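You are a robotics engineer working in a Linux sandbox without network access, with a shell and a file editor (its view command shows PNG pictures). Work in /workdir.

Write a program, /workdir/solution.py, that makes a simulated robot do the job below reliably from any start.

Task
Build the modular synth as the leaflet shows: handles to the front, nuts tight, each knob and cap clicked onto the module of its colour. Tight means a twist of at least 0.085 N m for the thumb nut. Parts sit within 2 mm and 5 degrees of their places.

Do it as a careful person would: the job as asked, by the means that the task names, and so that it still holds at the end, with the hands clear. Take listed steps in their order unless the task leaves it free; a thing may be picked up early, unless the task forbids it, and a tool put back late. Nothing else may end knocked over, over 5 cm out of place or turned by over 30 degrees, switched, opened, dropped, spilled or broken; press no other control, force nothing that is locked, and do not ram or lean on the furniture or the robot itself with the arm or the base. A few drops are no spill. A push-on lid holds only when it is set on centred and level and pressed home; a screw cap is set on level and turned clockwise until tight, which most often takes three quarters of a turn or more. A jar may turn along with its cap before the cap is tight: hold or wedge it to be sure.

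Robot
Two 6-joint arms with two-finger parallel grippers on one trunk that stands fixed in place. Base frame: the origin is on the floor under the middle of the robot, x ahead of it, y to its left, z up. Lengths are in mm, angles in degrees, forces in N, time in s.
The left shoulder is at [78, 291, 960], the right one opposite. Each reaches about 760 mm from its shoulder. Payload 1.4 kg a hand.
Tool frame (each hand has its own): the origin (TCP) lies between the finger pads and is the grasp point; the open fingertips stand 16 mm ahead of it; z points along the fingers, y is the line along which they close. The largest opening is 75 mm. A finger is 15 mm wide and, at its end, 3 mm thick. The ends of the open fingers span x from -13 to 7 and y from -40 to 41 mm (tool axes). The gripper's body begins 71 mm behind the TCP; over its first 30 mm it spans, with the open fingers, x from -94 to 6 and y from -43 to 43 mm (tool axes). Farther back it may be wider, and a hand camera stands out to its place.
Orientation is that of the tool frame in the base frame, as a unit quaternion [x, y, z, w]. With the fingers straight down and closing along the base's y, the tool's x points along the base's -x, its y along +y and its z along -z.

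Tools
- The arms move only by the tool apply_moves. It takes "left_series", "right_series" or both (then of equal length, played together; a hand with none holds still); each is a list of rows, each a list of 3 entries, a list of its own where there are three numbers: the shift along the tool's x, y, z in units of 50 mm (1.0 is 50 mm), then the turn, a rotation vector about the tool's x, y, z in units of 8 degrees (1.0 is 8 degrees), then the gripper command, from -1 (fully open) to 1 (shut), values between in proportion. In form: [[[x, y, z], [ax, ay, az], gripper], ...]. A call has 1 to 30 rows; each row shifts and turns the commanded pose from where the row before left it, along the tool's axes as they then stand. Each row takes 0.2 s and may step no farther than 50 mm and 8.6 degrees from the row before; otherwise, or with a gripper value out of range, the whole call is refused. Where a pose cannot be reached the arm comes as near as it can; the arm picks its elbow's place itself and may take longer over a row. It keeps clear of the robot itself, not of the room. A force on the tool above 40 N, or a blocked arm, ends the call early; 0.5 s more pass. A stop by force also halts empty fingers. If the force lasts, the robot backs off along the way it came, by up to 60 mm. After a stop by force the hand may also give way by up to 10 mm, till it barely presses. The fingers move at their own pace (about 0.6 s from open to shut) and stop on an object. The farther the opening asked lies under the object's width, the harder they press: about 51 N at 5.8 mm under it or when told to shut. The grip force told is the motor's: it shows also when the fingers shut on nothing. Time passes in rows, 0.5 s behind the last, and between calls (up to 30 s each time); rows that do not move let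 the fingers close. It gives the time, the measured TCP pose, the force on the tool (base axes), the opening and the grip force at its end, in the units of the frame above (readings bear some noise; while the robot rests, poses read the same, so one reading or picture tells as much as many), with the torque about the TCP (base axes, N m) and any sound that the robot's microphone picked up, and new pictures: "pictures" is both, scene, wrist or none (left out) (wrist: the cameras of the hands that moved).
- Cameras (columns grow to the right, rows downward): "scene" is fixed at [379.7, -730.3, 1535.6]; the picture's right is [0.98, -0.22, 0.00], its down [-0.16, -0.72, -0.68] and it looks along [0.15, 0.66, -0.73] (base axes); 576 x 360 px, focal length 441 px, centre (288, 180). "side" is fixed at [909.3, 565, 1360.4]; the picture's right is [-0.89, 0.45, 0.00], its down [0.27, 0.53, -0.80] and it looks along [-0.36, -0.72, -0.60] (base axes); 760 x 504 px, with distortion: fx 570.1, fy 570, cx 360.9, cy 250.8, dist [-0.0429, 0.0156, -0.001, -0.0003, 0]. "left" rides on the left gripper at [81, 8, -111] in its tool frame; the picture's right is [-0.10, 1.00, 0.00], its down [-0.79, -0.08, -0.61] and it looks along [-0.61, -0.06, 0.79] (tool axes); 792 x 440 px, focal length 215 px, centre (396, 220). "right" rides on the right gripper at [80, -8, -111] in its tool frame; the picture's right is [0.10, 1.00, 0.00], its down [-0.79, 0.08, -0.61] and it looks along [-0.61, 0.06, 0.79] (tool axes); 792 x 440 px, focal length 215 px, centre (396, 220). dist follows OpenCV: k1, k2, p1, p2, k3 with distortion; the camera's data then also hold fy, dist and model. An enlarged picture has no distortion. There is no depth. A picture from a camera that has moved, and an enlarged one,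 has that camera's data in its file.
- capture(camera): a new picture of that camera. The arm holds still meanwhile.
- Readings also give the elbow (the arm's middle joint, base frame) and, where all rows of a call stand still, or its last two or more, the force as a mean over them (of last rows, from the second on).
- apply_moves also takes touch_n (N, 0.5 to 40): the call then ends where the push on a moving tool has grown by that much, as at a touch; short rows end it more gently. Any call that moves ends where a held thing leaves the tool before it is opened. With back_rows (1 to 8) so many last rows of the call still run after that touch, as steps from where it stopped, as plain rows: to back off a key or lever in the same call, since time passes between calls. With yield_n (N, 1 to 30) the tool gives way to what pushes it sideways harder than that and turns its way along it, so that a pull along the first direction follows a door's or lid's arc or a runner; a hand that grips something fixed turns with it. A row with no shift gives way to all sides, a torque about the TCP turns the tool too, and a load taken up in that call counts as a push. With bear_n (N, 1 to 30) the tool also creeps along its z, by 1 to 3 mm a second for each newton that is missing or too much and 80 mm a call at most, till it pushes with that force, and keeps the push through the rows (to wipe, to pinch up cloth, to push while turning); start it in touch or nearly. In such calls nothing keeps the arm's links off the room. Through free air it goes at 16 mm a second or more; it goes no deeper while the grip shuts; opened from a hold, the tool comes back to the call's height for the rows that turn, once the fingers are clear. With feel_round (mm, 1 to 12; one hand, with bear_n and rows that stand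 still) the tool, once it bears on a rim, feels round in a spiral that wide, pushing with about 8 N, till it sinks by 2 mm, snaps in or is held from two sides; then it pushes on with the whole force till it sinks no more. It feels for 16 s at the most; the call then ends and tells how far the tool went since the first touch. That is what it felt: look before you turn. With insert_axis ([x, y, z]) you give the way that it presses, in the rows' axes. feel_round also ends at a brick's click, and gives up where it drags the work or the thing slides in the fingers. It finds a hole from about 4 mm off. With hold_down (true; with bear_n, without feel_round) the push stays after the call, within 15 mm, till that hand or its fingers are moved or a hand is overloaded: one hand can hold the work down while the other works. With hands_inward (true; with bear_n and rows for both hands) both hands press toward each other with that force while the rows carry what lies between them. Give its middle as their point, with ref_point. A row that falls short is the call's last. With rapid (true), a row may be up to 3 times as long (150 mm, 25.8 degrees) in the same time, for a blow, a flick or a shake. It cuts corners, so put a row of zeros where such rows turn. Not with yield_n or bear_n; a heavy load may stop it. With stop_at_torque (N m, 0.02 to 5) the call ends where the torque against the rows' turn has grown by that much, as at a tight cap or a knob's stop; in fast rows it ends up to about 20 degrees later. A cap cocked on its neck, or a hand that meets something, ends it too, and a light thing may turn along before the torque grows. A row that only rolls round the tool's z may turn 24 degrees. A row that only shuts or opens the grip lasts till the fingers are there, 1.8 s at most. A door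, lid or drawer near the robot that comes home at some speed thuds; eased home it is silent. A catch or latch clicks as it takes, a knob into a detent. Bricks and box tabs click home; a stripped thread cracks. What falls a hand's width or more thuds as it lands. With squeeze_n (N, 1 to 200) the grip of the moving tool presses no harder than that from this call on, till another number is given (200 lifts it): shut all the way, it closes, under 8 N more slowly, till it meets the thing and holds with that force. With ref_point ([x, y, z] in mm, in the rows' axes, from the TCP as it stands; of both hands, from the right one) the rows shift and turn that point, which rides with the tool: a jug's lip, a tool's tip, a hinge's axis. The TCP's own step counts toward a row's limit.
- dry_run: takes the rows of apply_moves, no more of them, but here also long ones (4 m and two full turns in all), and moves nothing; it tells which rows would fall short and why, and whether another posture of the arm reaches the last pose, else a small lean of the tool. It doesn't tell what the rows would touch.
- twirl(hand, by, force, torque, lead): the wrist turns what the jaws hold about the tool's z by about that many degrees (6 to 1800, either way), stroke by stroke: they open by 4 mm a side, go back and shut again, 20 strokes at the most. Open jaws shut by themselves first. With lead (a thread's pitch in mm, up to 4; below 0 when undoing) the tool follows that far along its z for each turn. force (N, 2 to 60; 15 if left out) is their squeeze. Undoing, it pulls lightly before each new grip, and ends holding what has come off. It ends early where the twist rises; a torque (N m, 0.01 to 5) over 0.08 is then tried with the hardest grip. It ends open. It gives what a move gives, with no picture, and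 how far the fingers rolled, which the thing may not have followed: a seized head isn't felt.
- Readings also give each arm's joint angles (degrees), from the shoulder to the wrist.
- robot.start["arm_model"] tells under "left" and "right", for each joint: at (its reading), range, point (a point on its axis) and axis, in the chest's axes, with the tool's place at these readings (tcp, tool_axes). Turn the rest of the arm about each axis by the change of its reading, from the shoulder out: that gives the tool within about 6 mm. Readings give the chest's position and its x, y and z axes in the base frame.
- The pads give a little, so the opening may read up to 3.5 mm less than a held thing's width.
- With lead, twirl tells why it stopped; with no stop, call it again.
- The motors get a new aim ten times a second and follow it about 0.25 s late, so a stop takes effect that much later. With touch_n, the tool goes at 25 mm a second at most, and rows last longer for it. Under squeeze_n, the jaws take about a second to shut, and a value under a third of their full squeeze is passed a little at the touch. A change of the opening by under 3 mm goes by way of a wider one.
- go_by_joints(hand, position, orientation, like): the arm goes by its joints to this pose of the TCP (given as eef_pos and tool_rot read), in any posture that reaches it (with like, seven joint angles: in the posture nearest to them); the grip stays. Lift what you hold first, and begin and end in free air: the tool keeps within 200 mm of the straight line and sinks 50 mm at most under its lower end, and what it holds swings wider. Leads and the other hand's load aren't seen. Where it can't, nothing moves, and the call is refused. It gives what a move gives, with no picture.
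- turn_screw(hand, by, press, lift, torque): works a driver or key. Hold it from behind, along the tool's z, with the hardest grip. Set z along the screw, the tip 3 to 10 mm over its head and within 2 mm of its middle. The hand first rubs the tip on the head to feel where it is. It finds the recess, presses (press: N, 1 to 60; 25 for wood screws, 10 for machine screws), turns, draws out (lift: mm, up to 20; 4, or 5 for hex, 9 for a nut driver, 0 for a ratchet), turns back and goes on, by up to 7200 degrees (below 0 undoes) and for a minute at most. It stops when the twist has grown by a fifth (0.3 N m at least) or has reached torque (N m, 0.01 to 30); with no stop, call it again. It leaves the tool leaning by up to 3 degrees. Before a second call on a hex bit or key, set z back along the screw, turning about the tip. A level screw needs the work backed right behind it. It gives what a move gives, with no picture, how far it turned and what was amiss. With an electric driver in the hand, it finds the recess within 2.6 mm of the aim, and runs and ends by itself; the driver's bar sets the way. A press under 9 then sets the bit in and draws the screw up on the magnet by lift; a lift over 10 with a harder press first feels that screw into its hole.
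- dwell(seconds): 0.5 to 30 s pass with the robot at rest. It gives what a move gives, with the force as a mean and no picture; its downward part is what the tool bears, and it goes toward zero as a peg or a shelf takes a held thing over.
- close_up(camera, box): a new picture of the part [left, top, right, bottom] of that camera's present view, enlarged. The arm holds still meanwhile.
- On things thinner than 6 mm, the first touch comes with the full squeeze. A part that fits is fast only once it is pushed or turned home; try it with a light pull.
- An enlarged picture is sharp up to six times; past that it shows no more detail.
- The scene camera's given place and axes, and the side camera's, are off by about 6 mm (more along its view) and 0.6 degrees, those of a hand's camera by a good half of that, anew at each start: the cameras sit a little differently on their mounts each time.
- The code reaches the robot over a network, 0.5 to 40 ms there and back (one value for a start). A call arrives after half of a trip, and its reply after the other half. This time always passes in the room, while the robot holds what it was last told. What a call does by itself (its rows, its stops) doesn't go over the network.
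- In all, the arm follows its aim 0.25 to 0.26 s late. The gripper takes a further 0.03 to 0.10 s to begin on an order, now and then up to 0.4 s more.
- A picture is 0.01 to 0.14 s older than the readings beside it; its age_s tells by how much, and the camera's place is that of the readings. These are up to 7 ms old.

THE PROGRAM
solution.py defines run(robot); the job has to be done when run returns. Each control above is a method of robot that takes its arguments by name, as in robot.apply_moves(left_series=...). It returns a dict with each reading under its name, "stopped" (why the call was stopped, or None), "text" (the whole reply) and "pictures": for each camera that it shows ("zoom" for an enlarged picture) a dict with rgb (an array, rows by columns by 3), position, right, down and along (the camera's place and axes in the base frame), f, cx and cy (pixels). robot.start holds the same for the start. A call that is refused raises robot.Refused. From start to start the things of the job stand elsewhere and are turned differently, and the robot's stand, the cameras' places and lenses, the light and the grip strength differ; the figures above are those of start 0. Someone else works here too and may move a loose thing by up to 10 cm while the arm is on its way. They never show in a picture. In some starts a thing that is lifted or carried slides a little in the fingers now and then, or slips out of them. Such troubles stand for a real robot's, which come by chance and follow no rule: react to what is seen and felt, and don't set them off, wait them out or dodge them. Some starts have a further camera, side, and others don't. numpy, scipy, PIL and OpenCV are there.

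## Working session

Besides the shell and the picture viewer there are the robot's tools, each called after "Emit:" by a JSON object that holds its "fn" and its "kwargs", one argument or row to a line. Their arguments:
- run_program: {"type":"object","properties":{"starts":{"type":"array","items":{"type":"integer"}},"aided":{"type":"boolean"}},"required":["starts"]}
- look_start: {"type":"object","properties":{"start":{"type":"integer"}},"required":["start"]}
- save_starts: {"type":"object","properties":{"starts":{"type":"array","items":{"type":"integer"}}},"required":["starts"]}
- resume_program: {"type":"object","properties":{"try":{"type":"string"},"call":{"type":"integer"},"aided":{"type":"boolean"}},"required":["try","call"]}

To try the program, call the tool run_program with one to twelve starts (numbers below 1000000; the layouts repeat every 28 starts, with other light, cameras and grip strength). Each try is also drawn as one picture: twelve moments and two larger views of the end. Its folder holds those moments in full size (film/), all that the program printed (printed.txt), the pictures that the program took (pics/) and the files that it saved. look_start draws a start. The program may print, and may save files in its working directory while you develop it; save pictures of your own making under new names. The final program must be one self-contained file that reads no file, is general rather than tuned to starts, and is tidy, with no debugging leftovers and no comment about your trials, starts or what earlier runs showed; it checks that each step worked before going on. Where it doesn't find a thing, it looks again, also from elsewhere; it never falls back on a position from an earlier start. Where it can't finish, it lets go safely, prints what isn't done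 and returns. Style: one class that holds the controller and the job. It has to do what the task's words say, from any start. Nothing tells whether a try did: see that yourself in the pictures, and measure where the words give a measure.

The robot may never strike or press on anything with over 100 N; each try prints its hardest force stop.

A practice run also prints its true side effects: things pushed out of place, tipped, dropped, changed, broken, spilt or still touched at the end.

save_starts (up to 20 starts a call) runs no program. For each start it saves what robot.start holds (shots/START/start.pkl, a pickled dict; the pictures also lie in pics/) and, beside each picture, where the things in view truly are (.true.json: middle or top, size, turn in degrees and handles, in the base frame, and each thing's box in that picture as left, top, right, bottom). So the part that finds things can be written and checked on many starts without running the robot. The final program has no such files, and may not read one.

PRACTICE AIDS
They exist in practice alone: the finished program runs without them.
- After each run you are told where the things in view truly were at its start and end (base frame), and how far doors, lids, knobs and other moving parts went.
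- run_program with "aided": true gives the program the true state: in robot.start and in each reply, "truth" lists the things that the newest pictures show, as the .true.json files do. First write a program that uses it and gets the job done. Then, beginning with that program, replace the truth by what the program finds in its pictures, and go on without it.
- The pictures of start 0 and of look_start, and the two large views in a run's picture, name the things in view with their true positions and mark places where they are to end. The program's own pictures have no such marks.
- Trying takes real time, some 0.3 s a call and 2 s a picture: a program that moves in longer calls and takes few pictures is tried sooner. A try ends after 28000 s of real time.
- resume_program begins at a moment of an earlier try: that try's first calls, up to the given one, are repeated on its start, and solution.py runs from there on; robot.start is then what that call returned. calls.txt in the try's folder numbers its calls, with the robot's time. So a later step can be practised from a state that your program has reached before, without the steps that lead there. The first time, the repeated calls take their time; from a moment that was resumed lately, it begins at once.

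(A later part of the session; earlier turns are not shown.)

```bash
cd /workdir; cat src/g_core.py
```

```text
# ---------------------------------------------------------------- the job

# Tool poses of the left arm as x, y, z, heading and lean; the right arm mirrors them.
PARKED = (230, 360, 1000, 0, 15)
LOOKOUTS = [(360, 220, 950, 0, 2), (500, 200, 960, 0, 25), (460, 60, 920, -10, 22),
            (510, 360, 920, 10, 25), (330, 110, 900, -10, 10), (350, 380, 900, 10, 10)]

SLIDE = np.array([1, 1, 0, 0, 0, 0.6])  # how a thing on the table may move unseen
SLIP = np.array([1, 1, 1, 1.5, 1.5, 1])  # and one in the fingers or on its seat
ANYWHERE = np.array([100, 100, 0.2, 0.1, 0.1, 50])
TIGHT = 0.085 + 0.09  # N m: a tight nut's twist, and the wrist's friction that the reading holds besides
REGRIP = 5.0  # the cost of setting a part down on its way, on the scale of strain()


def insist(condition, trouble):
    if not condition:
        raise RuntimeError(trouble)


class SynthBuilder:
    """The controller and the job. A step that goes wrong raises RuntimeError and is then tried anew."""

    def __init__(self, robot):
        self.robot, self.reading, self.heard = robot, robot.start, ""
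        self.nodes, self.spread = [], np.zeros((0, 0))
        self.table = self.add("table", None, level(z=robot.start["chest position"][2] - 220), [0, 0, 30, 0, 0, 0])
        self.arms = [self.new_arm(hand) for hand in SIDE]
        self.kit = [self.add(name, None, np.eye(4), ANYWHERE) for name in ["case", *(step[0] for step in LEAFLET)]]
        self.case = self.kit[0]
        self.steps = [Record(name=name, host=self.named(host)[0], seat=seat, part=None, done=False)
                      for name, host, seat in LEAFLET]
        self.seen_free = np.zeros((len(LAYERS), *TRUNK.shape), bool)
        self.wood_votes, self.clutter = 0 * TRUNK, 0 * TRUNK
        self.top = self.bare = self.lane = TRUNK < 0
        self.best_look_at_wall = 0.0
        self.chance = np.random.default_rng(0)

    # ------------------------------------------------------------ what is where
    # Arms, cameras and things form a tree of poses, and one Kalman filter holds the doubt about them all.
    # A thing's parent is the table, a tool or what it is mounted on; one that isn't found has none.

    def add(self, name, parent, local, doubt):
        kind = KINDS.get(name)
        node = Record(slot=slice(len(self.spread), len(self.spread) + 6), name=name, kind=kind, shape=kind and kind.shape)
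        self.spread = np.pad(self.spread, (0, 6))
        self.nodes.append(node)
        self.attach(node, parent, local, doubt)
        return node

    def attach(self, node, parent, local, doubt):
        node.parent, node.local = parent, local
        self.spread[node.slot] = self.spread[:, node.slot] = 0
        self.loosen(node, doubt)

    def hand_over(self, thing, parent, doubt):
        self.attach(thing, parent, inv(self.where(parent)) @ self.where(thing), doubt)

    def loosen(self, node, doubt):
        """Adds doubt, given along and about the parent's axes; how a round thing is spun doesn't matter."""
        axes = both(node.local[:3, :3].T)
        axes[5] *= not (node.kind and node.kind.round)
        self.spread[node.slot, node.slot] += axes * np.square(doubt) @ axes.T

    def new_arm(self, hand):
        picture = self.reading["pictures"][hand]
        axes = Rotation.from_matrix(np.c_[picture["right"], picture["down"], picture["along"]]).as_matrix()
        arm = Record(hand=hand, side=SIDE[hand], lens=view_of(picture), opening=75.0, held=None, parked=False)
        arm.foot = frame(self.reading["chest position"] + ARM_FOOT * [1, arm.side, 1])
        arm.aim = arm.angles = joints_of(inv(arm.foot) @ self.read_pose(arm))
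        arm.base = self.add("base", None, arm.foot, [12, 12, 12, 0.5, 0.8, 0.5])
        arm.joints = self.add("joints", arm.base, np.eye(4), [0.6, 0.6, 0.6, 2.5, 2.5, 2])
        arm.joints.offsets, arm.joints.arm = np.zeros(6), arm
        arm.tool = self.add("tool", arm.joints, np.eye(4), WOBBLE)
        arm.camera = self.add("camera", arm.tool, inv(self.read_pose(arm)) @ frame(picture["position"], axes),
                              [3, 3, 4, 0.35, 0.35, 0.35])
        return arm

    def read_pose(self, arm):
        axes = Rotation.from_quat(self.reading[arm.hand + "_tool_rot"]).as_matrix()
        return frame(self.reading[arm.hand + "_eef_pos"], axes)

    def named(self, name):
        return [thing for thing in self.kit if thing.name == name]

    def placed(self, node):
        return node is self.table or node.name == "tool" or bool(node.parent and self.placed(node.parent))

    def known(self, *but):
        return [thing for thing in self.kit if self.placed(thing) and all(thing is not other for other in but)]

    def footing(self, thing):
        return thing if thing.parent is self.table else self.case

    def mounted(self, host):
        return [step.part for step in self.steps if step.part and step.host is host]

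    def where(self, node):
        local = links_of(node.arm.angles + node.offsets)[2] if node.name == "joints" else node.local
        return self.where(node.parent) @ local if node.parent else local

    def slopes(self, node, place):
        """How each unknown nudges a place that rides on the node."""
        slopes = np.zeros((6, len(self.spread)))
        while node:
            if node.name == "joints":
                base = self.where(node.parent)
                points, axes, _ = links_of(node.arm.angles + node.offsets)
                slopes[:, node.slot] = turning(carry(base, points), axes @ base[:3, :3].T, place)
            else:
                pose = self.where(node)
                slopes[:, node.slot] = np.c_[both(pose[:3, :3])[:, :3], turning(pose[:3, 3], pose[:3, :3].T, place)]
            node = node.parent
        return slopes

    def correct(self, steps):
        for node in self.nodes:
            step = steps[node.slot]
            if node.name == "joints":
                node.offsets = node.offsets + step
            else:
                node.local = node.local @ frame(step[:3], rot(step[3:]))

    def seen_from(self, arm, thing):
        return inv(self.where(arm.camera)) @ self.where(thing)

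    def expect(self, arm, thing):
        """The thing's pose in the camera's frame, how the unknowns change it, and its covariance."""
        guess, place = self.seen_from(arm, thing), self.where(thing)[:3, 3]
        slopes = both(self.where(arm.camera)[:3, :3].T) @ (self.slopes(thing, place) - self.slopes(arm.camera, place))
        length, breadth, _ = np.maximum(np.ptp(thing.shape.corners, axis=0), 30)
        errors = np.c_[both(guess[:3, :3]) * [0.08, 0.08, 0.15, 25 / breadth, 25 / length, 15 / max(length, breadth)],
                       np.r_[0.002 * guess[:3, 3], 0, 0, 0]]  # by which a picture may mislead
        return guess, slopes, slopes @ self.spread @ slopes.T + errors @ errors.T

    def believe(self, arm, thing, fit):
        """Corrects all poses so that the camera sees the thing as it was fitted."""
        guess, slopes, spread = self.expect(arm, thing)
        gain = self.spread @ slopes.T @ inv(spread)
        noise = (np.eye(6) - slopes @ gain) @ gap(fit.pose, guess)
        for _ in range(3):
            surprise = gap(fit.pose, self.seen_from(arm, thing)) - noise
            self.correct(gain @ np.linalg.pinv(slopes @ gain, 0.02) @ surprise)
        self.spread -= gain @ (spread - inv(fit.trust)) @ gain.T
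        self.spread = (self.spread + self.spread.T) / 2

    # ------------------------------------------------------------ measuring

    def close_up(self, arm, points, margin):
        """A close-up that frames points of the camera's frame, with a margin in mm."""
        points = (points[:, None] + margin * np.array([[1, 1, 0], [-1, -1, 0]])).reshape(-1, 3)
        places = np.clip(pixels(arm.lens, points), 0, arm.lens.size)
        half = arm.lens.size / 2 / np.clip((arm.lens.size / (np.ptp(places, axis=0) + 1)).min(), 1.01, 6)
        middle = np.clip((places.min(0) + places.max(0)) / 2, half, arm.lens.size - half)
        reply = self.robot.close_up(camera=arm.hand, box=np.r_[middle - half, middle + half].tolist())
        self.heard += str(reply.get("heard", ""))
        return view_of(reply["pictures"]["zoom"])

    def views_of(self, arm, shape, pose, blockers, margin):
        """A close-up of the whole of a shape at a pose in the camera's frame, and of its halves if that is coarse."""
        points = outline(arm.lens, shape, pose, blockers).points
        if len(points) < 8:
            points = shape.points
        views = [self.close_up(arm, carry(pose, points), margin)]
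        if views[0].f < 2.5 * arm.lens.f and margin < 12:
            length = points[:, np.ptp(points, axis=0).argmax()]
            half = length > (length.min() + length.max()) / 2
            views += [self.close_up(arm, carry(pose, part), 3) for part in (points[half], points[~half])]
        return views

    def hand_blockers(self, arm, margin):
        tool, half = self.seen_from(arm, arm.tool), self.width(arm) / 2
        return [(PALM, tool, margin)] + [(FINGERS[side], tool @ level(y=side * half), margin) for side in FINGERS]

    def blockers(self, arm, things):
        """What may hide parts of some things from an arm's camera."""
        place = self.where(things[0])[:3, 3]
        others = [(other.shape, self.seen_from(arm, other), 2.5 if other is arm.held else -0.3) for other in self.known(*things)
                  if norm(self.where(other)[:3, 3] - place) < 60 + other.shape.size + things[0].shape.size]
        return others if things[0] is arm.tool else self.hand_blockers(arm, 0.8) + others

    def match(self, arm, thing, views=None, most=(60, 30)):
        """Fits the outline of a thing and the large parts on it, near where it is expected; most limits shift and turn."""
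        guess, _, spread = self.expect(arm, thing)
        reach = min(2 + 3 * np.sqrt(np.diag(spread)[:2].max()), most[0])
        turn = min(2 * np.sqrt(guess[:3, 2] @ spread[3:, 3:] @ guess[:3, 2]), most[1]) * (thing.shape.size > 10)
        stride = 200 / max(thing.shape.size, 15)
        yaws = stride * np.arange(-round(turn / stride), round(turn / stride) + 1)
        parts = [part for part in self.mounted(thing) if not part.kind.small]
        shape = joined([(thing.shape, np.eye(4)), *((part.shape, part.local) for part in parts)])
        blockers = self.blockers(arm, [thing, *parts])
        shown = views or self.views_of(arm, shape, guess, blockers, reach + 1)
        fit = locate(shown, shape, guess, inv(spread), reach, yaws, blockers)
        if reach > 11 and not views and fit.share > 0.3 and shown[0].f < 5 * arm.lens.f:
            shown = self.views_of(arm, shape, fit.pose, blockers, 6)
            fit = refine(shown, shape, fit.pose, guess, inv(spread), blockers, (8, 5, 3, 1.5, 1))
        step = gap(fit.pose, guess)
        fit.good = fit.share > min(0.5 + 0.02 * reach, 0.77) and fit.seen > 30 and step @ inv(spread) @ step < 5 ** 2
        return fit

    def measure(self, arm, thing, views=None):
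        fit = self.match(arm, thing, views)
        if fit.good:
            self.believe(arm, thing, fit)
        return fit.good

    def follow(self, arm, thing):
        """Measures a thing that may have moved a little since it was last seen."""
        for doubt in (0.4, 2, 6):
            if thing.parent is arm.tool:
                self.loosen(thing, doubt * SLIP)
            else:
                self.loosen(self.footing(thing), doubt * SLIDE)
                self.loosen(arm.tool, min(doubt / 2, 2) * WOBBLE)
            if self.measure(arm, thing):
                return True
        return False

    def track(self, arm, *things):
        for thing in things:
            if not self.follow(arm, thing):
                if thing.parent is not arm.tool:
                    self.footing(thing).parent = None
                raise RuntimeError(f"the {thing.name} is not seen where it was expected")

    def find_fingers(self, arm):
        """Learns where the camera sits on the hand, from the fingers at three openings."""
        found = 0
        for opening in (70, 40, 14):
            self.jaws(arm, opening)
            arm.tool.shape = shape_of(finger_solids(self.width(arm)), 0.6)
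            view = self.close_up(arm, carry(self.seen_from(arm, arm.tool), [[0, 0, -5]]), 6)
            found += self.measure(arm, arm.tool, [view])
        return found > 0

    # ------------------------------------------------------------ moving

    def take(self, reply):
        """Follows the readings; the farther an arm has moved, the less is known of its wobble."""
        self.reading = reply
        self.heard += str(reply.get("heard", ""))
        for arm in self.arms:
            angles = joints_of(inv(arm.foot) @ self.read_pose(arm))
            angles = np.clip(arm.angles, angles - PLAY, angles + PLAY)
            kept = 0.85 * np.exp(-norm(angles - arm.angles) / 40)
            arm.angles, arm.tool.local = angles, nudged(np.eye(4), kept * gap(arm.tool.local, np.eye(4)))
            self.spread[arm.tool.slot] *= kept
            self.spread[:, arm.tool.slot] *= kept
            self.loosen(arm.tool, WOBBLE * np.sqrt(1 - kept ** 2))

    def width(self, arm):
        return self.reading[arm.hand + "_grip_width"]

    def push(self, arm):
        return self.reading[arm.hand + "_contact_force"][2]

    def angles_for(self, arm, poses, straightest=LOWEST_JOINTS[2]):
        return joints_of(inv(self.where(arm.base)) @ poses, straightest + arm.joints.offsets[2]) - arm.joints.offsets

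    def pose_at(self, arm, angles):
        return self.where(arm.base) @ links_of(angles + arm.joints.offsets)[2]

    def send(self, arm, aims, rest=0, **options):
        """Plays rows that take the motors through aims, given as joint angles, and then rows of rest."""
        path = [arm.aim]
        for aim in aims:
            path += list(np.linspace(path[-1], aim, rows_for(path[-1], aim) + 1)[1:])
        path += path[-1:] * rest
        for first in range(0, len(path) - 1, 30):
            part = path[first:first + 31]
            steps = [inv(links_of(a)[2]) @ links_of(b)[2] for a, b in zip(part, part[1:])]
            rows = [[(step[:3, 3] / 50).tolist(), (turn_of(step) / 8).tolist(), 1 - arm.opening / 37.5] for step in steps]
            self.take(self.robot.apply_moves(**{arm.hand + "_series": rows}, **options))
            arm.aim = arm.angles if self.reading["stopped"] else part[-1]
            insist(not self.reading["stopped"], f"the {arm.hand} arm was stopped: {self.reading['stopped']}")

    def move(self, arm, route, pace, rest=1, lead=1.0):
        """Takes the tool along a route at so many mm a row; each joint's aim leads it by its dead band."""
        stops = [self.where(arm.tool), *route]
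        poses = np.array([pose for a, b in zip(stops, stops[1:]) for pose in between(a, b, pace)])
        path = np.clip(self.angles_for(arm, poses @ inv(arm.tool.local)), LOWEST_JOINTS - 3, HIGHEST_JOINTS + 3)
        ahead, aims = np.clip(arm.aim - arm.angles, -DEAD_BAND, DEAD_BAND), []
        for angles, step in zip(path, np.diff([arm.angles, *path], axis=0)):
            ahead = ahead + lead * np.minimum(abs(step) / (0.6 * DEAD_BAND), 1) * (np.sign(step) * DEAD_BAND - ahead)
            aims.append(angles + ahead)
        self.send(arm, aims, rest)
        if self.push(arm) < TOUCH:  # the motors' true aims drift, but in free air they lie within the dead bands
            likely = np.clip(arm.aim, arm.angles - DEAD_BAND, arm.angles + DEAD_BAND)
            arm.aim = arm.aim + 0.4 * np.clip(likely - arm.aim, -1, 1)

    def jaws(self, arm, opening, squeeze=200):
        arm.opening = min(opening, 75)
        self.send(arm, [], rest=1, squeeze_n=squeeze)

    def rise(self, arm, height, pace=5):
        self.move(arm, [up(self.where(arm.tool), height)], pace)

    def travel(self, arm, goal):
        """Takes the tool up, across and down to a goal, with the other arm out of the way."""
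        for other in self.arms:
            if other is not arm:
                self.park(other)
        arm.parked = False
        self.cross(arm, goal)

    def cross(self, arm, goal):
        ends = np.array([self.where(arm.tool), goal])
        straightest = np.minimum(self.angles_for(arm, ends)[:, 2], 50)
        terrain = grown(np.maximum(self.terrain(but=arm.held), self.clutter), 12)
        cloud = hand_cloud(max(arm.opening, self.width(arm)))
        if arm.held:
            cloud = np.vstack([cloud, carry(arm.held.local, arm.held.kind.cloud)])
        for height in self.table.local[2, 3] + np.arange(50, 250, 15):
            ends[:, 2, 3] = np.maximum(ends[:, 2, 3], height)
            first, last = np.clip(self.angles_for(arm, ends, straightest), LOWEST_JOINTS, HIGHEST_JOINTS)
            count = 2 * int(norm((last - first) * [1, 1, 1, 0.5, 0.5, 0.5]) / 4.5) + 3
            path = np.array([self.pose_at(arm, angles) for angles in np.linspace(first, last, count)])
            if headroom(terrain, path, cloud).min() > 12:
                break
        self.move(arm, [*path[::2], goal], pace=38)

    def station(self, arm, x, y, z, heading, lean):
        return tool_at((x, y * arm.side, z), heading * arm.side, lean)

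    def park(self, arm):
        if not arm.parked:
            self.cross(arm, self.station(arm, *PARKED))
            arm.parked = True
```

```bash
cd /workdir; cat src/i_plan.py src/j_hands.py src/k_job.py
```

```text
    # ------------------------------------------------------------ planning

    def terrain(self, but=None):
        """The heights of the table, of the known things on it and of the robot's trunk."""
        heights = TRUNK + np.float32(self.table.local[2, 3])
        for thing in self.known(but):
            for solid in moved(thing.shape.solids, self.where(thing)):
                cells = footprint(solid.corners)
                heights[cells] = np.maximum(heights[cells], solid.corners[:, 2].max())
        return heights

    def strain(self, arm, tools):
        """How badly tool poses suit fine work: a stretched arm and a leaning hand steer poorly."""
        strain = ((np.degrees(np.arccos(np.clip(-tools[..., 2, 2], -1, 1))) - 11) / 12) ** 2
        for height in (45, 0):
            angles = self.angles_for(arm, up(tools.reshape(-1, 4, 4), height)).reshape(*strain.shape, 6)
            strain = np.where(((angles > LOWEST_JOINTS + 2) & (angles < HIGHEST_JOINTS - 2)).all(-1), strain, np.inf)
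        return strain + (np.maximum(60 - angles[..., 2], 0) / 9) ** 2 + (angles[..., 5] / 130) ** 2

    def crowding(self, tools, strain, width, terrain):
        """Adds to the strain of tool poses for what the open hand comes close to."""
        cloud, reached = hand_cloud(width + SPARE), np.isfinite(strain)
        tips = cloud[cloud[:, 2] > -50]
        roomy = grown(np.maximum(terrain, self.clutter), 6)
        close = np.minimum(headroom(roomy, tools[reached], tips), headroom(roomy, tools[reached], cloud[cloud[:, 2] <= -50]) - 12)
        costs = strain.copy()
        costs[reached] += np.where(headroom(terrain, tools[reached], cloud) < -1.5, np.inf, np.clip(-close / 5, 0, 12))
        return costs

    def grip_costs(self, thing, poses, care, terrain=None):
        """The cost of holding a thing at poses, by pose, spin of the thing, arm and grip."""
        tools = poses[:, None, None] @ thing.kind.spins[:, None] @ np.array([grip.pose for grip in thing.kind.grips])
        widths = np.array([grip.width for grip in thing.kind.grips])
        costs = [care * self.strain(arm, tools) for arm in self.arms]
        if terrain is not None:
            for cost, width in product(costs, set(widths)):
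                cost[..., widths == width] = self.crowding(tools[:, :, widths == width], cost[..., widths == width], width, terrain)
        return np.stack(costs, 2)

    def free_rests(self, thing, taken):
        """Poses at which a thing could stand on the bare table, clear of the cells that are taken."""
        free = self.bare & ~grown(~self.top, 12) & ~taken
        room = CELL * cv2.distanceTransform(free.astype(np.uint8), cv2.DIST_L2, 5)
        places = GRID[::6, ::6][((room > 18) & (GRID[..., 0] < 650) & (abs(GRID[..., 1]) < 420))[::6, ::6]]
        turns = [level(yaw=yaw) for yaw in range(0, 360 // len(thing.kind.spins), 15)]
        rests = np.tile(turns, (len(places), 1, 1))
        rests[:, :3, 3] = np.repeat(places, len(turns), 0) + self.table.local[:3, 3]
        rests = rests[chart_at(room, carry(rests, thing.kind.cloud[thing.kind.cloud[:, 2] < 1])).min(1) > 10]
        return self.chance.permutation(rests)[:40000 // len(thing.kind.grips) // len(thing.kind.spins)]

    def plan(self, thing, seat, regrip=REGRIP, direct=True):
        """The next leg of the cheapest way to a seat: its cost, arm and grip, and a rest if it ends on the table."""
        terrain = self.terrain(but=thing)
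        taking = self.grip_costs(thing, self.where(thing)[None], 0.3, terrain)[0]
        fitting = self.grip_costs(thing, seat[None], 1.0, terrain if direct else None)[0].min(0)
        costs, rests = (taking + fitting + (0 if direct else np.inf))[None], [None]
        if costs.min() > regrip + 1:
            poses = self.free_rests(thing, self.lane | self.covered(but=thing))
            terrain = np.maximum(terrain, self.lane * np.float32(self.table.local[2, 3] + RAIL_TOP))
            detours = sum(norm((poses - end)[:, :2, 3], axis=1) for end in (self.where(thing), seat)) / 1000
            resting, onward = self.grip_costs(thing, poses, 0.3, terrain).min(1) + detours[:, None, None], fitting
            for _ in range(3):
                by_rest = resting + regrip + (resting + onward).min((1, 2), keepdims=True)
                onward = np.minimum(fitting, by_rest.min(0, initial=np.inf))
            costs, rests = np.concatenate([costs, taking + by_rest[:, None]]), [None, *poses]
        rest, spin, arm, grip = np.unravel_index(costs.argmin(), costs.shape)
        grip = thing.kind.grips[grip]
        return Record(cost=costs.min(), thing=thing, arm=self.arms[arm], rest=rests[rest],
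                      grip=Record(pose=thing.kind.spins[spin] @ grip.pose, width=grip.width))

    def best_of(self, arm, poses):
        """Of poses for the held thing, in any of its spins, the one that suits the arm best, if any does."""
        poses = (poses[:, None] @ arm.held.kind.spins).reshape(-1, 4, 4)
        tools = poses @ inv(arm.held.local)
        costs = self.crowding(tools, self.strain(arm, tools), self.width(arm) - 8, self.terrain(but=arm.held))
        insist(np.isfinite(costs).any(), f"the {arm.held.name} can't be brought to its place as it is held")
        return poses[costs.argmin()]

    def lane_to(self, place):
        corners = np.vstack([carry(pose, self.case.shape.corners) for pose in (self.where(self.case), place)])
        return grown(footprint(corners), 8)

    def standing_in(self, cells):
        return [thing for thing in self.known(self.case) if thing.parent is self.table
                and cells[footprint(carry(self.where(thing), thing.shape.corners))].any()]

    def seat_in_case(self, step):
        return step.seat if step.host is self.case else self.step_for(step.host).seat @ step.seat

    def step_for(self, thing):
        return next(step for step in self.steps if step.name == thing.name)

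    def plan_case(self):
        """Where the case is best worked on, for as little clearing as can be, and how to slide it there."""
        now = self.where(self.case)
        places = np.array([frame((x, y, now[2, 3]), now[:3, :3]) for x in range(390, 600, 8) for y in range(-200, 201, 20)])
        footing = ~grown(~self.top, 8) & ~without_specks(self.top & ~self.bare, 10)
        places = np.array([now, *places[chart_at(footing, carry(places, self.case.kind.cloud)).all(1)]])
        costs = np.zeros(len(places))
        for step in self.steps:
            if not step.done:
                fitting = self.grip_costs(self.named(step.name)[0], places @ self.seat_in_case(step), 1.0).min((1, 3))
                costs += np.minimum(fitting, fitting.min(1, keepdims=True) + REGRIP).mean(1).clip(0, 100)
        plans = [Record(cost=costs[0] - REGRIP, place=now, arm=None)]
        for index in 1 + np.argsort(costs[1:])[:40]:
            sliding = self.grip_costs(self.case, np.array([now, places[index]]), 0.3).sum(0)[0]
            arm, grip = np.unravel_index(sliding.argmin(), sliding.shape)
            clearing = sum(REGRIP * (1 if thing.kind.small else 2) for thing in self.standing_in(self.lane_to(places[index])))
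            plans.append(Record(cost=costs[index] + sliding.min() + clearing, place=places[index], arm=self.arms[arm],
                                grip=self.case.kind.grips[grip]))
        return min(plans, key=lambda plan: plan.cost)

    def plan_strokes(self, nut):
        """The arm and the run of grips, each one spin further clockwise, with which to turn a nut."""
        costs = self.grip_costs(nut, self.where(nut)[None], 1.0, self.terrain(but=nut))[0]
        worst = np.maximum.accumulate([np.roll(costs, -k, 0) for k in range(11)])[2:]
        worst += 40 / np.arange(2, 11).reshape(-1, 1, 1, 1)
        insist(np.isfinite(worst).any(), "no hand can turn the nut where it is")
        length, first, arm, grip = np.unravel_index(worst.argmin(), worst.shape)
        return self.arms[arm], np.roll(nut.kind.spins, -first, 0)[:length + 3] @ nut.kind.grips[grip].pose

    # ------------------------------------------------------------ handling

    def hover(self, arm, thing, tool, height, within):
        """Steers by sight to a height over a tool pose that is given in a thing's frame."""
        for count in range(4):
            self.move(arm, [up(self.where(thing) @ tool, height)], pace=6, lead=0.7 if count else 1)
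            self.track(arm, thing)
            if norm(gap(self.where(thing) @ tool, self.where(arm.tool))[:2]) < within:
                return

    def lower(self, arm, goal, height):
        """Steps down from a height over a goal till something bears the tool; tells the height that it got to."""
        while True:
            self.move(arm, [up(goal, height)], pace=2, rest=0)
            reached = self.where(arm.tool)[2, 3] - goal[2, 3]
            if self.push(arm) > TOUCH + 2 * (reached > 1.5) or height < -7:
                return reached
            height -= 1.5 if self.push(arm) > TOUCH - 1 else 3

    def press(self, arm, force):
        self.send(arm, np.linspace(arm.aim, arm.angles + force * lead_to_press(arm.angles), 4)[1:], rest=1)

    def straddle(self, arm, thing, grip):
        """Brings the open fingers round a thing."""
        arm.opening = grip.width + SPARE
        self.travel(arm, up(self.where(thing) @ grip.pose, 42))
        self.loosen(self.footing(thing), 1.5 * SLIDE)
        self.track(arm, thing)
        self.hover(arm, thing, grip.pose, 17, within=2.5)
        self.hover(arm, thing, grip.pose, 1, within=1.8)

    def grasp(self, arm, thing, grip):
        self.straddle(arm, thing, grip)
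        self.jaws(arm, 0)
        insist(-4 < self.width(arm) - grip.width < 3, f"the fingers didn't close on the {thing.name}")
        self.hand_over(thing, arm.tool, [0.7, 2, 0.7, 1, 1, 2])

    def pick(self, plan):
        self.grasp(plan.arm, plan.thing, plan.grip)
        plan.arm.held = plan.thing
        self.rise(plan.arm, 14)
        self.track(plan.arm, plan.thing)

    def let_go(self, arm, height=28):
        """Eases off, opens and lifts the hand clear."""
        self.send(arm, [arm.angles])
        arm.held = None
        self.jaws(arm, self.width(arm) + 7)
        self.rise(arm, height - 10, pace=4)
        arm.opening = min(arm.opening + 20, 75)
        self.rise(arm, 10)

    def leave_on_table(self, arm, thing):
        pose = self.where(thing)
        self.attach(thing, self.table, level(*pose[:2, 3], 0, yaw_of(pose)), [2, 2, 0.2, 0.1, 0.1, 2])
        self.let_go(arm)

    def set_down(self, arm, rests):
        """Stands the held thing on the table, at the best of some rests."""
        thing = arm.held
        rest = self.best_of(arm, rests)
        self.travel(arm, up(rest @ inv(thing.local), 25))
        height = 4 if self.follow(arm, thing) else 20
        self.move(arm, [up(rest @ inv(thing.local), height + 4)], pace=6, rest=0)
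        self.lower(arm, rest @ inv(thing.local), height - 3)
        self.leave_on_table(arm, thing)

    def shift(self, plan):
        self.pick(plan)
        self.set_down(plan.arm, plan.rest[None])
        self.track(plan.arm, plan.thing)

    def fetch(self, step):
        """Gets a part for a step into a hand that can fit it, by way of the table if need be; tells the arm."""
        seat = self.where(step.host) @ step.seat
        parts = [part for part in self.named(step.name) if part.parent and all(part is not s.part for s in self.steps)]
        insist(parts, f"no {step.name} is found")
        for count in range(6):
            plan = min((self.plan(part, seat, REGRIP * 1.5 ** count) for part in parts), key=lambda plan: plan.cost)
            insist(np.isfinite(plan.cost), f"no hand can bring the {step.name} to its seat")
            if plan.rest is None:
                self.pick(plan)
                return plan.arm
            self.shift(plan)
        raise RuntimeError(f"no good grip on the {step.name} is found")

    def misfit(self, part, step):
        """How far a part is beside its seat, and how far above it, at its worst end."""
        pose = inv(self.where(step.host) @ step.seat) @ self.where(part)
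        pose = min(pose @ part.kind.spins, key=lambda pose: abs(yaw_of(pose)))
        ends = np.outer([-0.45, 0.45], np.diag(part.kind.face)[np.argmax(part.kind.face)]) * (not part.kind.round)
        offsets = carry(pose, ends) - ends
        return np.array([norm(offsets[:, :2], axis=1).max(), offsets[:, 2].max()])

    def on_seat(self, part, step):
        """Whether a part has gone onto its pins, stud or shaft, though perhaps not all the way."""
        beside, above = self.misfit(part, step)
        return beside < 2.2 and above < (6.1 if part.kind.small else 3.2)

    def insert(self, arm, step):
        """Lowers the held part onto its seat. Where it lands on a rim, it is lifted and aimed anew."""
        part, host, entry = arm.held, step.host, arm.held.kind.entry
        seat = inv(self.where(host)) @ self.best_of(arm, (self.where(host) @ step.seat)[None])
        self.travel(arm, up(self.where(host) @ seat @ inv(part.local), 32 if part.kind.small else 48))
        self.loosen(self.case, SLIDE)
        self.track(arm, host, part)
        bias = np.zeros(3)
        for count in range(8):
            if not part.kind.small:
                self.hover(arm, host, seat @ inv(part.local), entry + 24, within=2.5)
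            self.hover(arm, host, seat @ inv(part.local), entry + 5, within=1.0)
            self.track(arm, part)
            goal = frame(bias) @ self.where(host) @ seat @ inv(part.local)
            self.lower(arm, goal, entry - 1)
            self.track(arm, host, part)
            if self.on_seat(part, step):
                step.part, arm.held = part, None
                return self.hand_over(part, host, SLIP)
            miss = gap(self.where(part), self.where(host) @ seat)[:2]
            bias[:2] = np.clip(0.7 * bias[:2] - 0.5 * miss + self.chance.normal(0, 0.08 * count, 2), -2, 2)
            self.move(arm, [up(goal, entry + 14)], pace=3)
        raise RuntimeError(f"the {part.name} doesn't go onto its seat")

    def click(self, arm):
        """Presses a knob or a cap, harder and harder, till it snaps home."""
        for force in (8, 12, 17, 23, 30):
            if "snap" not in self.heard:
                self.press(arm, force)

    def start_thread(self, arm, nut):
        """Turns a nut that has just been set on its stud as far as the arm can follow."""
        place = self.where(nut)
        tools = up(place, -1.5) @ nut.kind.spins[1:9] @ inv(place) @ self.where(arm.tool)
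        costs = self.crowding(tools, self.strain(arm, tools), 7, self.terrain(but=nut))
        count = np.cumprod(costs < 25).sum()
        if count:
            self.move(arm, tools[:count], pace=10)

    def stroke(self, arm, tools, squeeze):
        """Turns a nut through tool poses and goes back open. The fingers slip on a tight nut; tells the twist."""
        self.jaws(arm, 0, squeeze)
        self.move(arm, tools[1:], pace=10, rest=3)
        twist = self.reading[arm.hand + "_torque"][2]
        self.jaws(arm, 26)
        self.move(arm, tools[-2::-1], pace=10)
        return twist

    def tighten(self, nut):
        arm, grips = self.plan_strokes(nut)
        self.straddle(arm, nut, Record(pose=grips[0], width=nut.kind.face[0]))
        twists, squeeze = [0, 0], 26
        for _ in range(12 * len(nut.kind.spins) // (len(grips) - 1)):
            twists.append(self.stroke(arm, self.where(nut) @ grips, squeeze))
            self.loosen(nut, [0, 0, 0.5, 0, 0, 0])
            self.track(arm, nut)
            if min(twists[-3:]) > 0.7 * TIGHT:
                if np.mean(twists[-3:]) > TIGHT:
                    self.rise(arm, 28)
                    return arm
                squeeze = min(squeeze + 6, 50)
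        raise RuntimeError("the nut doesn't get tight")

    # ------------------------------------------------------------ the steps

    def get_ready(self):
        for arm in self.arms:
            for lookout in LOOKOUTS:
                self.travel(arm, self.station(arm, *lookout))
                if self.find_fingers(arm):
                    break
        self.survey(least=4)

    def stow(self, thing, place):
        """Moves a thing out of the lane, to where it will be handy once the case stands at its place."""
        seat = min((place @ self.seat_in_case(step) for step in self.steps if step.name == thing.name),
                   key=lambda seat: norm(seat[:3, 3] - self.where(thing)[:3, 3]))
        plan = self.plan(thing, seat, direct=False)
        insist(np.isfinite(plan.cost), f"there is no room for the {thing.name}")
        self.shift(plan)

    def place_case(self):
        """Slides the case to where the hands can work on it, after clearing its way."""
        insist(self.case.parent, "the case is not found")
        plan = self.plan_case()
        if plan.arm:
            self.lane = self.lane_to(plan.place)
            for thing in sorted(self.standing_in(self.lane), key=lambda thing: -thing.shape.size):
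                self.stow(thing, plan.place)
            self.grasp(plan.arm, self.case, plan.grip)
            self.track(plan.arm, self.case)
            way = (plan.place - self.where(self.case))[:2, 3]
            way *= 1 + 20 / norm(way)  # the wrist gives way by so much
            self.move(plan.arm, [level(*way, 0.5) @ self.where(plan.arm.tool)], pace=6)
            self.follow(plan.arm, self.case)
            self.leave_on_table(plan.arm, self.case)
            self.lane = TRUNK < 0
            self.track(plan.arm, self.case)

    def mount(self, step):
        """Puts a part on its seat, makes it fast there and checks that it sits right."""
        if not step.part:
            arm = self.fetch(step)
            self.heard = ""
            self.insert(arm, step)
            if step.name == "nut":
                self.start_thread(arm, step.part)
            elif step.part.kind.small:
                self.click(arm)
            self.let_go(arm)
            self.inspect(arm, step)
        if step.name == "nut":
            self.inspect(self.tighten(step.part), step)
        insist(self.misfit(step.part, step)[1] < (2 if step.part.kind.small else 3.2), f"the {step.name} is not home")
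        step.done = True

    def inspect(self, arm, step):
        part, step.part = step.part, None
        self.track(arm, step.host)
        for doubt in (0.5, 4):
            self.loosen(part, doubt * SLIP)
            if self.measure(arm, part):
                break
        else:
            part.parent = None
        insist(part.parent and self.on_seat(part, step), f"the {part.name} is not on its seat")
        step.part = part

    def empty_hands(self):
        for arm in self.arms:
            if arm.held and self.width(arm) > 5:
                self.rise(arm, 15)
                self.set_down(arm, self.free_rests(arm.held, self.covered(but=arm.held)))
            elif self.case.parent is arm.tool:
                self.leave_on_table(arm, self.case)
            elif not arm.parked:
                if arm.held:
                    arm.held.parent = None
                self.let_go(arm)

    def recover(self):
        self.lane = TRUNK < 0
        busy = min(self.arms, key=lambda arm: arm.parked)
        place = self.where(busy.tool)[:3, 3]
        self.loosen(busy.base, [2, 2, 2, 0.1, 0.1, 0.1])
        self.loosen(busy.joints, np.full(6, 0.3))
        self.empty_hands()
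        self.survey(least=1, near=place)

    def attempt(self, action, *arguments):
        """Does a step; after a setback it takes stock and tries again. Tells whether the step is done."""
        for count in range(7):
            try:
                if count:
                    self.recover()
                action(*arguments)
                return True
            except (RuntimeError, self.robot.Refused) as trouble:
                print(f"Setback: {trouble}.")
        return False

    def withdraw(self):
        self.empty_hands()
        for arm in self.arms:
            self.park(arm)

    def build(self):
        if self.attempt(self.get_ready) and self.attempt(self.place_case):
            all(step.done or self.attempt(self.mount, step) for step in self.steps)
        self.attempt(self.withdraw)
        left = [step.name for step in self.steps if not step.done]
        print("Not done: " + ", ".join(left) if left else "The synth is built.")
```

```bash
cd /workdir; cat src/h_survey.py src/e_arm.py src/f_maps.py
```

```text
    # ------------------------------------------------------------ finding the things

    def survey(self, least=0, near=None):
        """Looks from one lookout after another till all things are found, and charts the free room."""
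        tour = [(arm, self.station(arm, *lookout)) for first in range(0, len(LOOKOUTS), 2)
                for arm in self.arms[::-1 if first % 4 == 0 else 1] for lookout in LOOKOUTS[first:first + 2]]
        if near is not None:
            tour.sort(key=lambda stop: norm(stop[1][:3, 3] - near))
        for count, (arm, station) in enumerate(tour):
            if count >= least and len(self.known()) == len(self.kit) and self.best_look_at_wall:
                break
            arm.opening = 3
            self.travel(arm, station)
            self.look_around(arm)
        self.chart_room()

    def look_around(self, arm):
        view = view_of(self.robot.capture(camera=arm.hand)["pictures"][arm.hand])
        rays = np.dstack([(np.dstack(np.meshgrid(*map(np.arange, view.size))) - view.centre) / view.f,
                          np.ones(view.size[::-1])])
        view.open = unblocked(400 * rays.reshape(-1, 3), self.hand_blockers(arm, 2)).reshape(rays.shape[:2])
        view.wood = 0.0
        shades, seen = self.from_above(arm, view, 0)
        red, green, blue = np.moveaxis(shades, -1, 0)
        view.wood = np.median(shades[seen & (abs(GRID[..., 0] - 520) < 110) & (red > green + 0.1) & (green > blue + 0.1)], 0)

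        for thing in sorted(self.known(), key=lambda thing: norm(self.seen_from(arm, thing)[:3, 3])):
            if thing.parent is self.table and not thing.kind.small and self.in_sight(arm, thing):
                if not self.follow(arm, thing):
                    thing.parent = None
        for thing in self.kit[::-1]:
            if not thing.kind.small and not thing.parent:
                any(self.recognise_large(arm, thing, pose) for pose in self.likely_poses(arm, view, thing))
        if self.case.parent and not self.mounted(self.case):
            self.read_lettering(arm)

        for layer, height in enumerate(LAYERS):
            shades, seen = self.from_above(arm, view, height)
            self.seen_free[layer] |= seen & tinted(shades, "wood")
            if not height:
                self.wood_votes += seen * np.where(tinted(shades, "wood"), 1, -1)
        shades, seen = self.from_above(arm, view, 9)
        halo = disc(30) - np.pad(disc(22), 4)
        on_wood = cv2.filter2D((seen & tinted(shades, "wood")).astype(np.float32), -1, halo / halo.sum()) > 0.5
        near = norm(GRID[..., :2] - self.where(arm.camera)[:2, 3], axis=2) < 330
        covered = grown(self.covered(), 4)
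        for spot in spots_in(shades, seen & on_wood & near & ~covered):
            self.recognise_small(arm, spot)

    def from_above(self, arm, view, height):
        """The shades in which a view shows the cells at a height, and which cells it shows."""
        points = carry(inv(self.where(arm.camera)) @ up(self.where(self.table), height), GRID)
        places = pixels(view, points)
        seen = in_view(view, points) & (sample(view.open.astype(np.float32), places) > 0.99)
        return np.log(sample(view.rgb, places).astype(np.float32) + 12) - view.wood, seen

    def in_sight(self, arm, thing):
        points = carry(self.seen_from(arm, thing), thing.kind.cloud)
        shown = in_view(arm.lens, points) & unblocked(points, self.hand_blockers(arm, 2))
        return shown.mean() > 0.7 and norm(points.mean(0)) < 560

    def covered(self, but=None):
        return self.terrain(but) > self.table.local[2, 3] + 1.2

    def likely_poses(self, arm, view, thing):
        """Where patches of colour suggest that a thing stands, by its own face or those of the large parts on it."""
        for marker, local in [(part, part.local) for part in self.mounted(thing)[:3][::-1]] + [(thing, np.eye(4))]:
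            shades, seen = self.from_above(arm, view, local[2, 3] + marker.kind.face[2])
            for pose in patches_in(np.where(seen, tinted(shades, marker.kind.tint), 0.4), *marker.kind.face[:2]):
                turn = 180 * (abs(wrap(yaw_of(pose) - yaw_of(thing.local @ local))) > 90)
                yield pose @ level(yaw=turn) @ inv(level(*local[:2, 3], 0, yaw_of(local)))

    def recognise_large(self, arm, thing, pose):
        """Checks a close-up for the thing at about this pose, and for a module either way round."""
        fits, before = [], thing.local
        for turn in (0, 180) if "module" in thing.name else (0,):
            self.attach(thing, self.table, pose @ level(yaw=turn), ANYWHERE)
            if self.in_sight(arm, thing):
                fits.append((thing.local, self.match(arm, thing, most=(thing.shape.size / 5, 4))))
        fits.sort(key=lambda pair: -pair[1].share)
        shares = [fit.share for _, fit in fits] + [0]
        if fits and fits[0][1].good and shares[0] > shares[1] + 0.08:
            self.attach(thing, self.table, fits[0][0], ANYWHERE)
            self.believe(arm, thing, fits[0][1])
        else:
            thing.parent, thing.local = None, before
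        return thing.parent

    def read_lettering(self, arm):
        """Turns the case's frame round if need be: of its two long walls only the front one bears lettering."""
        for turn in (0, 180):
            wall = self.seen_from(arm, self.case) @ level(yaw=turn)
            points = carry(wall, LETTERING)
            sharpness = arm.lens.f * wall[:3, 0] @ points[0] / norm(points[0]) ** 2
            shown = in_view(arm.lens, points) & unblocked(points, self.blockers(arm, [self.case]))
            if sharpness > max(0.12, self.best_look_at_wall) and shown.all():
                self.best_look_at_wall = sharpness
                view = self.close_up(arm, points, 4)
                dark, bright = np.percentile(sample(view.smooth, pixels(view, points)[None]).mean(-1), [15, 90])
                if (bright + 12 > 1.5 * (dark + 12)) != (turn == 0):
                    self.attach(self.case, self.table, self.case.local @ level(yaw=180), [2, 2, 0.2, 0.1, 0.1, 1])
                    self.measure(arm, self.case)
                return

    def recognise_small(self, arm, spot):
        """Checks a close-up of a spot for each small part that is still missing."""
        missing = {thing.name: thing for thing in self.kit if thing.kind.small and not thing.parent}
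        if not missing:
            return
        table = self.seen_from(arm, self.table) @ frame(spot)
        view = self.close_up(arm, carry(table, [9 * UP]), 25)
        shades = np.log(view.smooth + 12)
        shades -= np.median(sample(shades, pixels(view, carry(table, np.c_[ring(0, 0, 32, 90), np.zeros(90)]))[None]), 1)
        fits = []
        for thing in missing.values():
            self.attach(thing, self.table, frame(spot), ANYWHERE)
            if self.tint_share(view, shades, thing, table) > 0.15:
                fit = self.match(arm, thing, [view], most=(9, 90))
                if fit.good and fit.share > 0.72 and self.tint_share(view, shades, thing, fit.pose) > 0.45:
                    fits.append((thing, fit))
            thing.parent = None
        if fits:
            thing, fit = max(fits, key=lambda pair: pair[1].share)
            pose = self.where(arm.camera) @ fit.pose
            if not chart_at(grown(self.covered(), 4), pose[:3, 3]):
                self.attach(thing, self.table, level(*pose[:2, 3], 0, yaw_of(pose)), ANYWHERE)
                self.believe(arm, thing, fit)

    def tint_share(self, view, shades, thing, pose):
        """How much of the rim of a small part's top, at a pose in the camera's frame, has its tint."""
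        length, breadth, height = thing.kind.face
        rim = np.c_[ring(0, 0, 0.42) * [length, breadth], np.full(32, height)]
        return tinted(sample(shades, pixels(view, carry(pose, rim))[None]), thing.kind.tint).mean()

    def chart_room(self):
        """Charts the table's top, its bare part, and how high what else stands on it may be."""
        self.top = behind_edge(np.sign(self.wood_votes))
        self.seen_free[0] |= grown(self.covered(), 8)
        self.bare = self.top & ~without_specks(~self.seen_free[0], 2)
        heights = np.append(LAYERS, 220)[np.cumprod(~self.seen_free, 0).sum(0)] * ~self.bare * ~grown(~self.top, 6)
        self.clutter = (self.table.local[2, 3] + without_specks(heights, 4)).astype(np.float32)

# ---------------------------------------------------------------- the arm and the hand

SIDE = dict(left=1, right=-1)
ARM_FOOT = np.array([60.0, 300.0, 0.0])
SHOULDER, UPPER_ARM, FOREARM, FOREARM_KINK, WRIST_LINK = 20.0, 264.0, 252.24, 13.76, 74.0
WRIST = np.array([-44.0, 0.0, -166.3])
FINGERS_DOWN = rot((0, 180, 0))
LOWEST_JOINTS = np.array([-140, -80, 24, -80, -75, -112])
HIGHEST_JOINTS = np.array([140, 112, 165, 83, 75, 112])
STIFFNESS = np.array([7.9, 8.4, 7.0, 0.26, 0.26, 0.17])  # N m for each degree that a joint trails its aim
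PLAY = np.array([0.12, 0, 0, 0, 0.05, 0.03])  # between a motor and its link
DEAD_BAND = np.array([0.07, 0.3, 0.27, 0.7, 0.5, 0.6]) + PLAY  # by which friction keeps a link behind its aim
WOBBLE = np.array([0.9, 0.9, 0.9, 0.22, 0.22, 0.22])  # the tool's error that no joint offset explains
TOUCH = 4.5  # the least upward force that friction doesn't explain

FINGER = np.array([[6.9, 0, 13.7], [7.2, 2.75, 14.3], [-1, 1.8, 16], [-3.3, 0, 13.7],
                   [9.3, 0.25, -6.7], [7.5, 7.65, -13.7], [-14.6, 3.1, -8.2], [-11.9, 0, 5.1],
                   [5.5, 1.3, -45.1], [7.5, 20.65, -44.8], [-40, 6, -45], [-43.6, 0, -41.8],
                   [6, 2, -72], [6, 30, -72], [-80, 30, -72], [-80, 2, -72]])
FINGERS = {side: shape_of([convex(FINGER[k:k + 8] * [1, side, 1], "dark" if k < 8 else None) for k in (0, 4, 8)])
           for side in (1, -1)}
PALM = shape_of([box(-94, 7, -45, 45, -105, -70), box(-82, -6, -38, 38, -270, -105)])
CAMERA_HOUSING = box(66, 98, -26, 26, -135, -100)
SPARE = 18  # by how much the fingers open wider than what they are to take


def finger_solids(opening):
    return [solid for side, finger in FINGERS.items() for solid in moved(finger.solids, level(y=side * opening / 2))]


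def hand_cloud(opening):
    return cloud_of([*finger_solids(opening), *PALM.solids, CAMERA_HOUSING], 5)


def joints_of(poses, straightest=FOREARM_KINK):
    """Swing, shoulder, elbow, pitch, yaw and roll for tool poses; the tool falls short where the elbow is straightest."""
    wrist = poses[..., :3, 3] + poses[..., :3, :3] @ WRIST
    swing = np.arctan2(wrist[..., 1], wrist[..., 0])
    rest = Rotation.from_rotvec(-swing[..., None] * UP).as_matrix() @ poses[..., :3, :3] @ FINGERS_DOWN
    pitch = np.arctan2(rest[..., 0, 2], rest[..., 2, 2])
    yaw = -np.arcsin(np.clip(rest[..., 1, 2], -1, 1))
    roll = np.arctan2(rest[..., 1, 0], rest[..., 1, 1])
    out = np.hypot(wrist[..., 0], wrist[..., 1]) - SHOULDER + WRIST_LINK * np.sin(pitch)
    high = wrist[..., 2] + WRIST_LINK * np.cos(pitch)
    bend = np.arccos(np.clip((out ** 2 + high ** 2 - UPPER_ARM ** 2 - FOREARM ** 2) / (2 * UPPER_ARM * FOREARM), -1, 1))
    bend = np.maximum(bend, np.radians(straightest - FOREARM_KINK))
    shoulder = np.arctan2(out, high) - np.arctan2(FOREARM * np.sin(bend), UPPER_ARM + FOREARM * np.cos(bend))
    elbow = bend + np.radians(FOREARM_KINK)
    return np.degrees(np.stack([swing, shoulder, elbow, np.pi + pitch - shoulder - elbow, yaw, roll], -1))


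def links_of(joints):
    """A point and the axis of each joint, and the tool's pose."""
    steps = (((0, 0, 0), 2), ((SHOULDER, 0, 0), 1), ((0, 0, UPPER_ARM), 1), ((0, 0, FOREARM), 1),
             ((0, 0, -WRIST_LINK), 0), ((0, 0, 0), 2))
    pose, points, axes = np.eye(4), [], []
    for (offset, axis), angle in zip(steps, joints + np.array([0, 0, -FOREARM_KINK, FOREARM_KINK - 180, 0, 0])):
        pose = pose @ frame(offset, rot(angle * np.eye(3)[axis]))
        points.append(pose[:3, 3])
        axes.append(pose[:3, axis])
    return np.array(points), np.array(axes), pose @ frame(axes=FINGERS_DOWN) @ frame(-WRIST)


def rows_for(start, end):
    """In how many rows the joints may go from start to end; a nearly straight arm sags if it's bent fast."""
    step = gap(links_of(end)[2], links_of(start)[2])
    stretch = np.ptp(1 / np.sin(np.radians(np.maximum([start[2], end[2]], 20) - FOREARM_KINK) / 2))
    return int(max(norm(step[:3]) / 45, norm(step[3:]) / 8.2, stretch / 0.25)) + 1


def lead_to_press(joints):
    """How far the motors' aims must lead the joints for each newton that the tool is to press down with."""
    points, axes, tool = links_of(joints)
    return np.cross(axes, tool[:3, 3] - points) @ -UP / 1000 / STIFFNESS


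# ---------------------------------------------------------------- maps of the table

CELL = 2.0
CORNER = np.array([100.0, -640.0])
GRID = np.stack(np.meshgrid(CORNER[0] + CELL * np.arange(390), CORNER[1] + CELL * np.arange(640), 0.0,
                            indexing="ij"), -1)[:, :, 0]
LAYERS = (0, 15, 30, 50, 75, 110, 160)
TRUNK = np.where(GRID[..., 0] < 180, 250.0, 0.0).astype(np.float32)  # the room that the robot itself takes


def disc(radius):
    steps = CELL * np.arange(-int(radius / CELL), int(radius / CELL) + 1)
    return (np.hypot(steps, steps[:, None]) <= radius).astype(np.uint8)


def grown(chart, radius):
    return cv2.dilate(chart.astype(np.float32), disc(radius)).astype(chart.dtype)


def without_specks(chart, radius):
    return cv2.morphologyEx(chart.astype(np.float32), cv2.MORPH_OPEN, disc(radius)).astype(chart.dtype)


def footprint(points):
    """The cells under the convex hull of some points."""
    hull = cv2.convexHull(np.round((points[:, 1::-1] - CORNER[::-1]) / CELL * 16).astype(np.int32))
    return cv2.fillConvexPoly(np.zeros(GRID.shape[:2], np.uint8), hull, 1, shift=4) > 0


def chart_at(chart, points):
    cells = np.clip(np.rint((points[..., :2] - CORNER) / CELL), 0, np.array(chart.shape) - 1).astype(np.int32)
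    return chart[cells[..., 0], cells[..., 1]]


def headroom(terrain, poses, cloud):
    """For each pose, the least height of a cloud of points over a chart of heights."""
    parts = (carry(part, cloud) for part in np.array_split(poses, len(poses) // 200 + 1))
    return np.concatenate([(points[..., 2] - chart_at(terrain, points)).min(-1) for points in parts])


def tinted(shades, tint):
    """Where shades, the logarithms of colours less those of the table's wood, show a tint."""
    red, green, blue = np.moveaxis(shades, -1, 0)
    redness, yellowness = red - green, green - blue
    return {"wood": (abs(redness) < 0.11) & (abs(yellowness + 0.06) < 0.2) & (abs(green + 0.25) < 0.6),
            "red": (redness > 0.35) & (red > -0.9),
            "yellow": (yellowness > 0.3) & (redness < 0.15),
            "blue": (yellowness < -0.6) & (redness < -0.35),
            "green": (redness < -0.5) & (yellowness > -0.3),
            "white": (blue > 0.5) & (red > -0.05) & (redness > -0.4),
            "metal": (abs(redness + 0.15) < 0.25) & (abs(yellowness + 0.25) < 0.37),
            "dark": (red < -0.5) & (abs(redness + 0.12) < 0.42)}[tint]


def peaks_of(chart, least, count):
    """The rows and columns of the highest points of a chart that stand apart."""
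    chart, peaks = chart.copy(), []
    while chart.max() > least and len(peaks) < count:
        peaks.append(np.unravel_index(chart.argmax(), chart.shape))
        chart[norm(GRID - GRID[peaks[-1]], axis=2) < 22] = least
    return peaks


def patches_in(mask, length, breadth):
    """Poses on the table at which a mask is likely to hold a rectangle of this size."""
    reach = int(np.hypot(length, breadth) / 2 / CELL) + 8
    offsets = CELL * np.stack(np.mgrid[-reach:reach + 1, -reach:reach + 1], -1)
    yaws, scores = range(-90, 90, 5), []
    for yaw in yaws:
        beyond = (abs(offsets @ level(yaw=yaw)[:2, :2]) - [length / 2, breadth / 2]).max(-1)
        core, rim = beyond < 0, abs(beyond - 7) < 5
        scores.append(cv2.filter2D(mask.astype(np.float32), -1, core / core.sum() - rim / rim.sum()))
    turns = np.argmax(scores, 0)
    return [level(*GRID[peak], yaws[turns[peak]]) for peak in peaks_of(np.max(scores, 0), 0.4, 3)]


def behind_edge(woodiness):
    """The cells behind the table's front edge: the line that has the most wood behind it and the least in front."""
    lines = []
    for slope in np.arange(-0.25, 0.25, 0.01):
        depth = GRID[..., 0] - slope * GRID[..., 1]
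        sums = np.histogram(depth, 150, (180, 480), weights=woodiness)[0].cumsum()
        scores = sums[16:] - 2 * sums[8:-8] + sums[:-16]
        lines.append((scores.max(), slope, 198 + 2 * scores.argmax()))
    _, slope, edge = max(lines)
    return GRID[..., 0] - slope * GRID[..., 1] > edge


def spots_in(shades, free):
    """Places where something of a small part's size stands out from a view from above."""
    around = cv2.medianBlur(np.clip(128 + 50 * shades, 0, 255).astype(np.uint8), 27) / 50 - 128 / 50
    red, green, blue = np.moveaxis(shades - around, -1, 0)
    contrast = np.sqrt(green ** 2 + 9 * (red - green) ** 2 + 9 * (green - blue) ** 2)
    contrast = without_specks(cv2.GaussianBlur(np.minimum(contrast, 0.8), (0, 0), 0.7), 5)
    blobs = cv2.GaussianBlur(contrast, (0, 0), 2) - cv2.GaussianBlur(contrast, (0, 0), 8)
    return [GRID[peak] for peak in peaks_of(blobs * free, 0.12, 25)]
```

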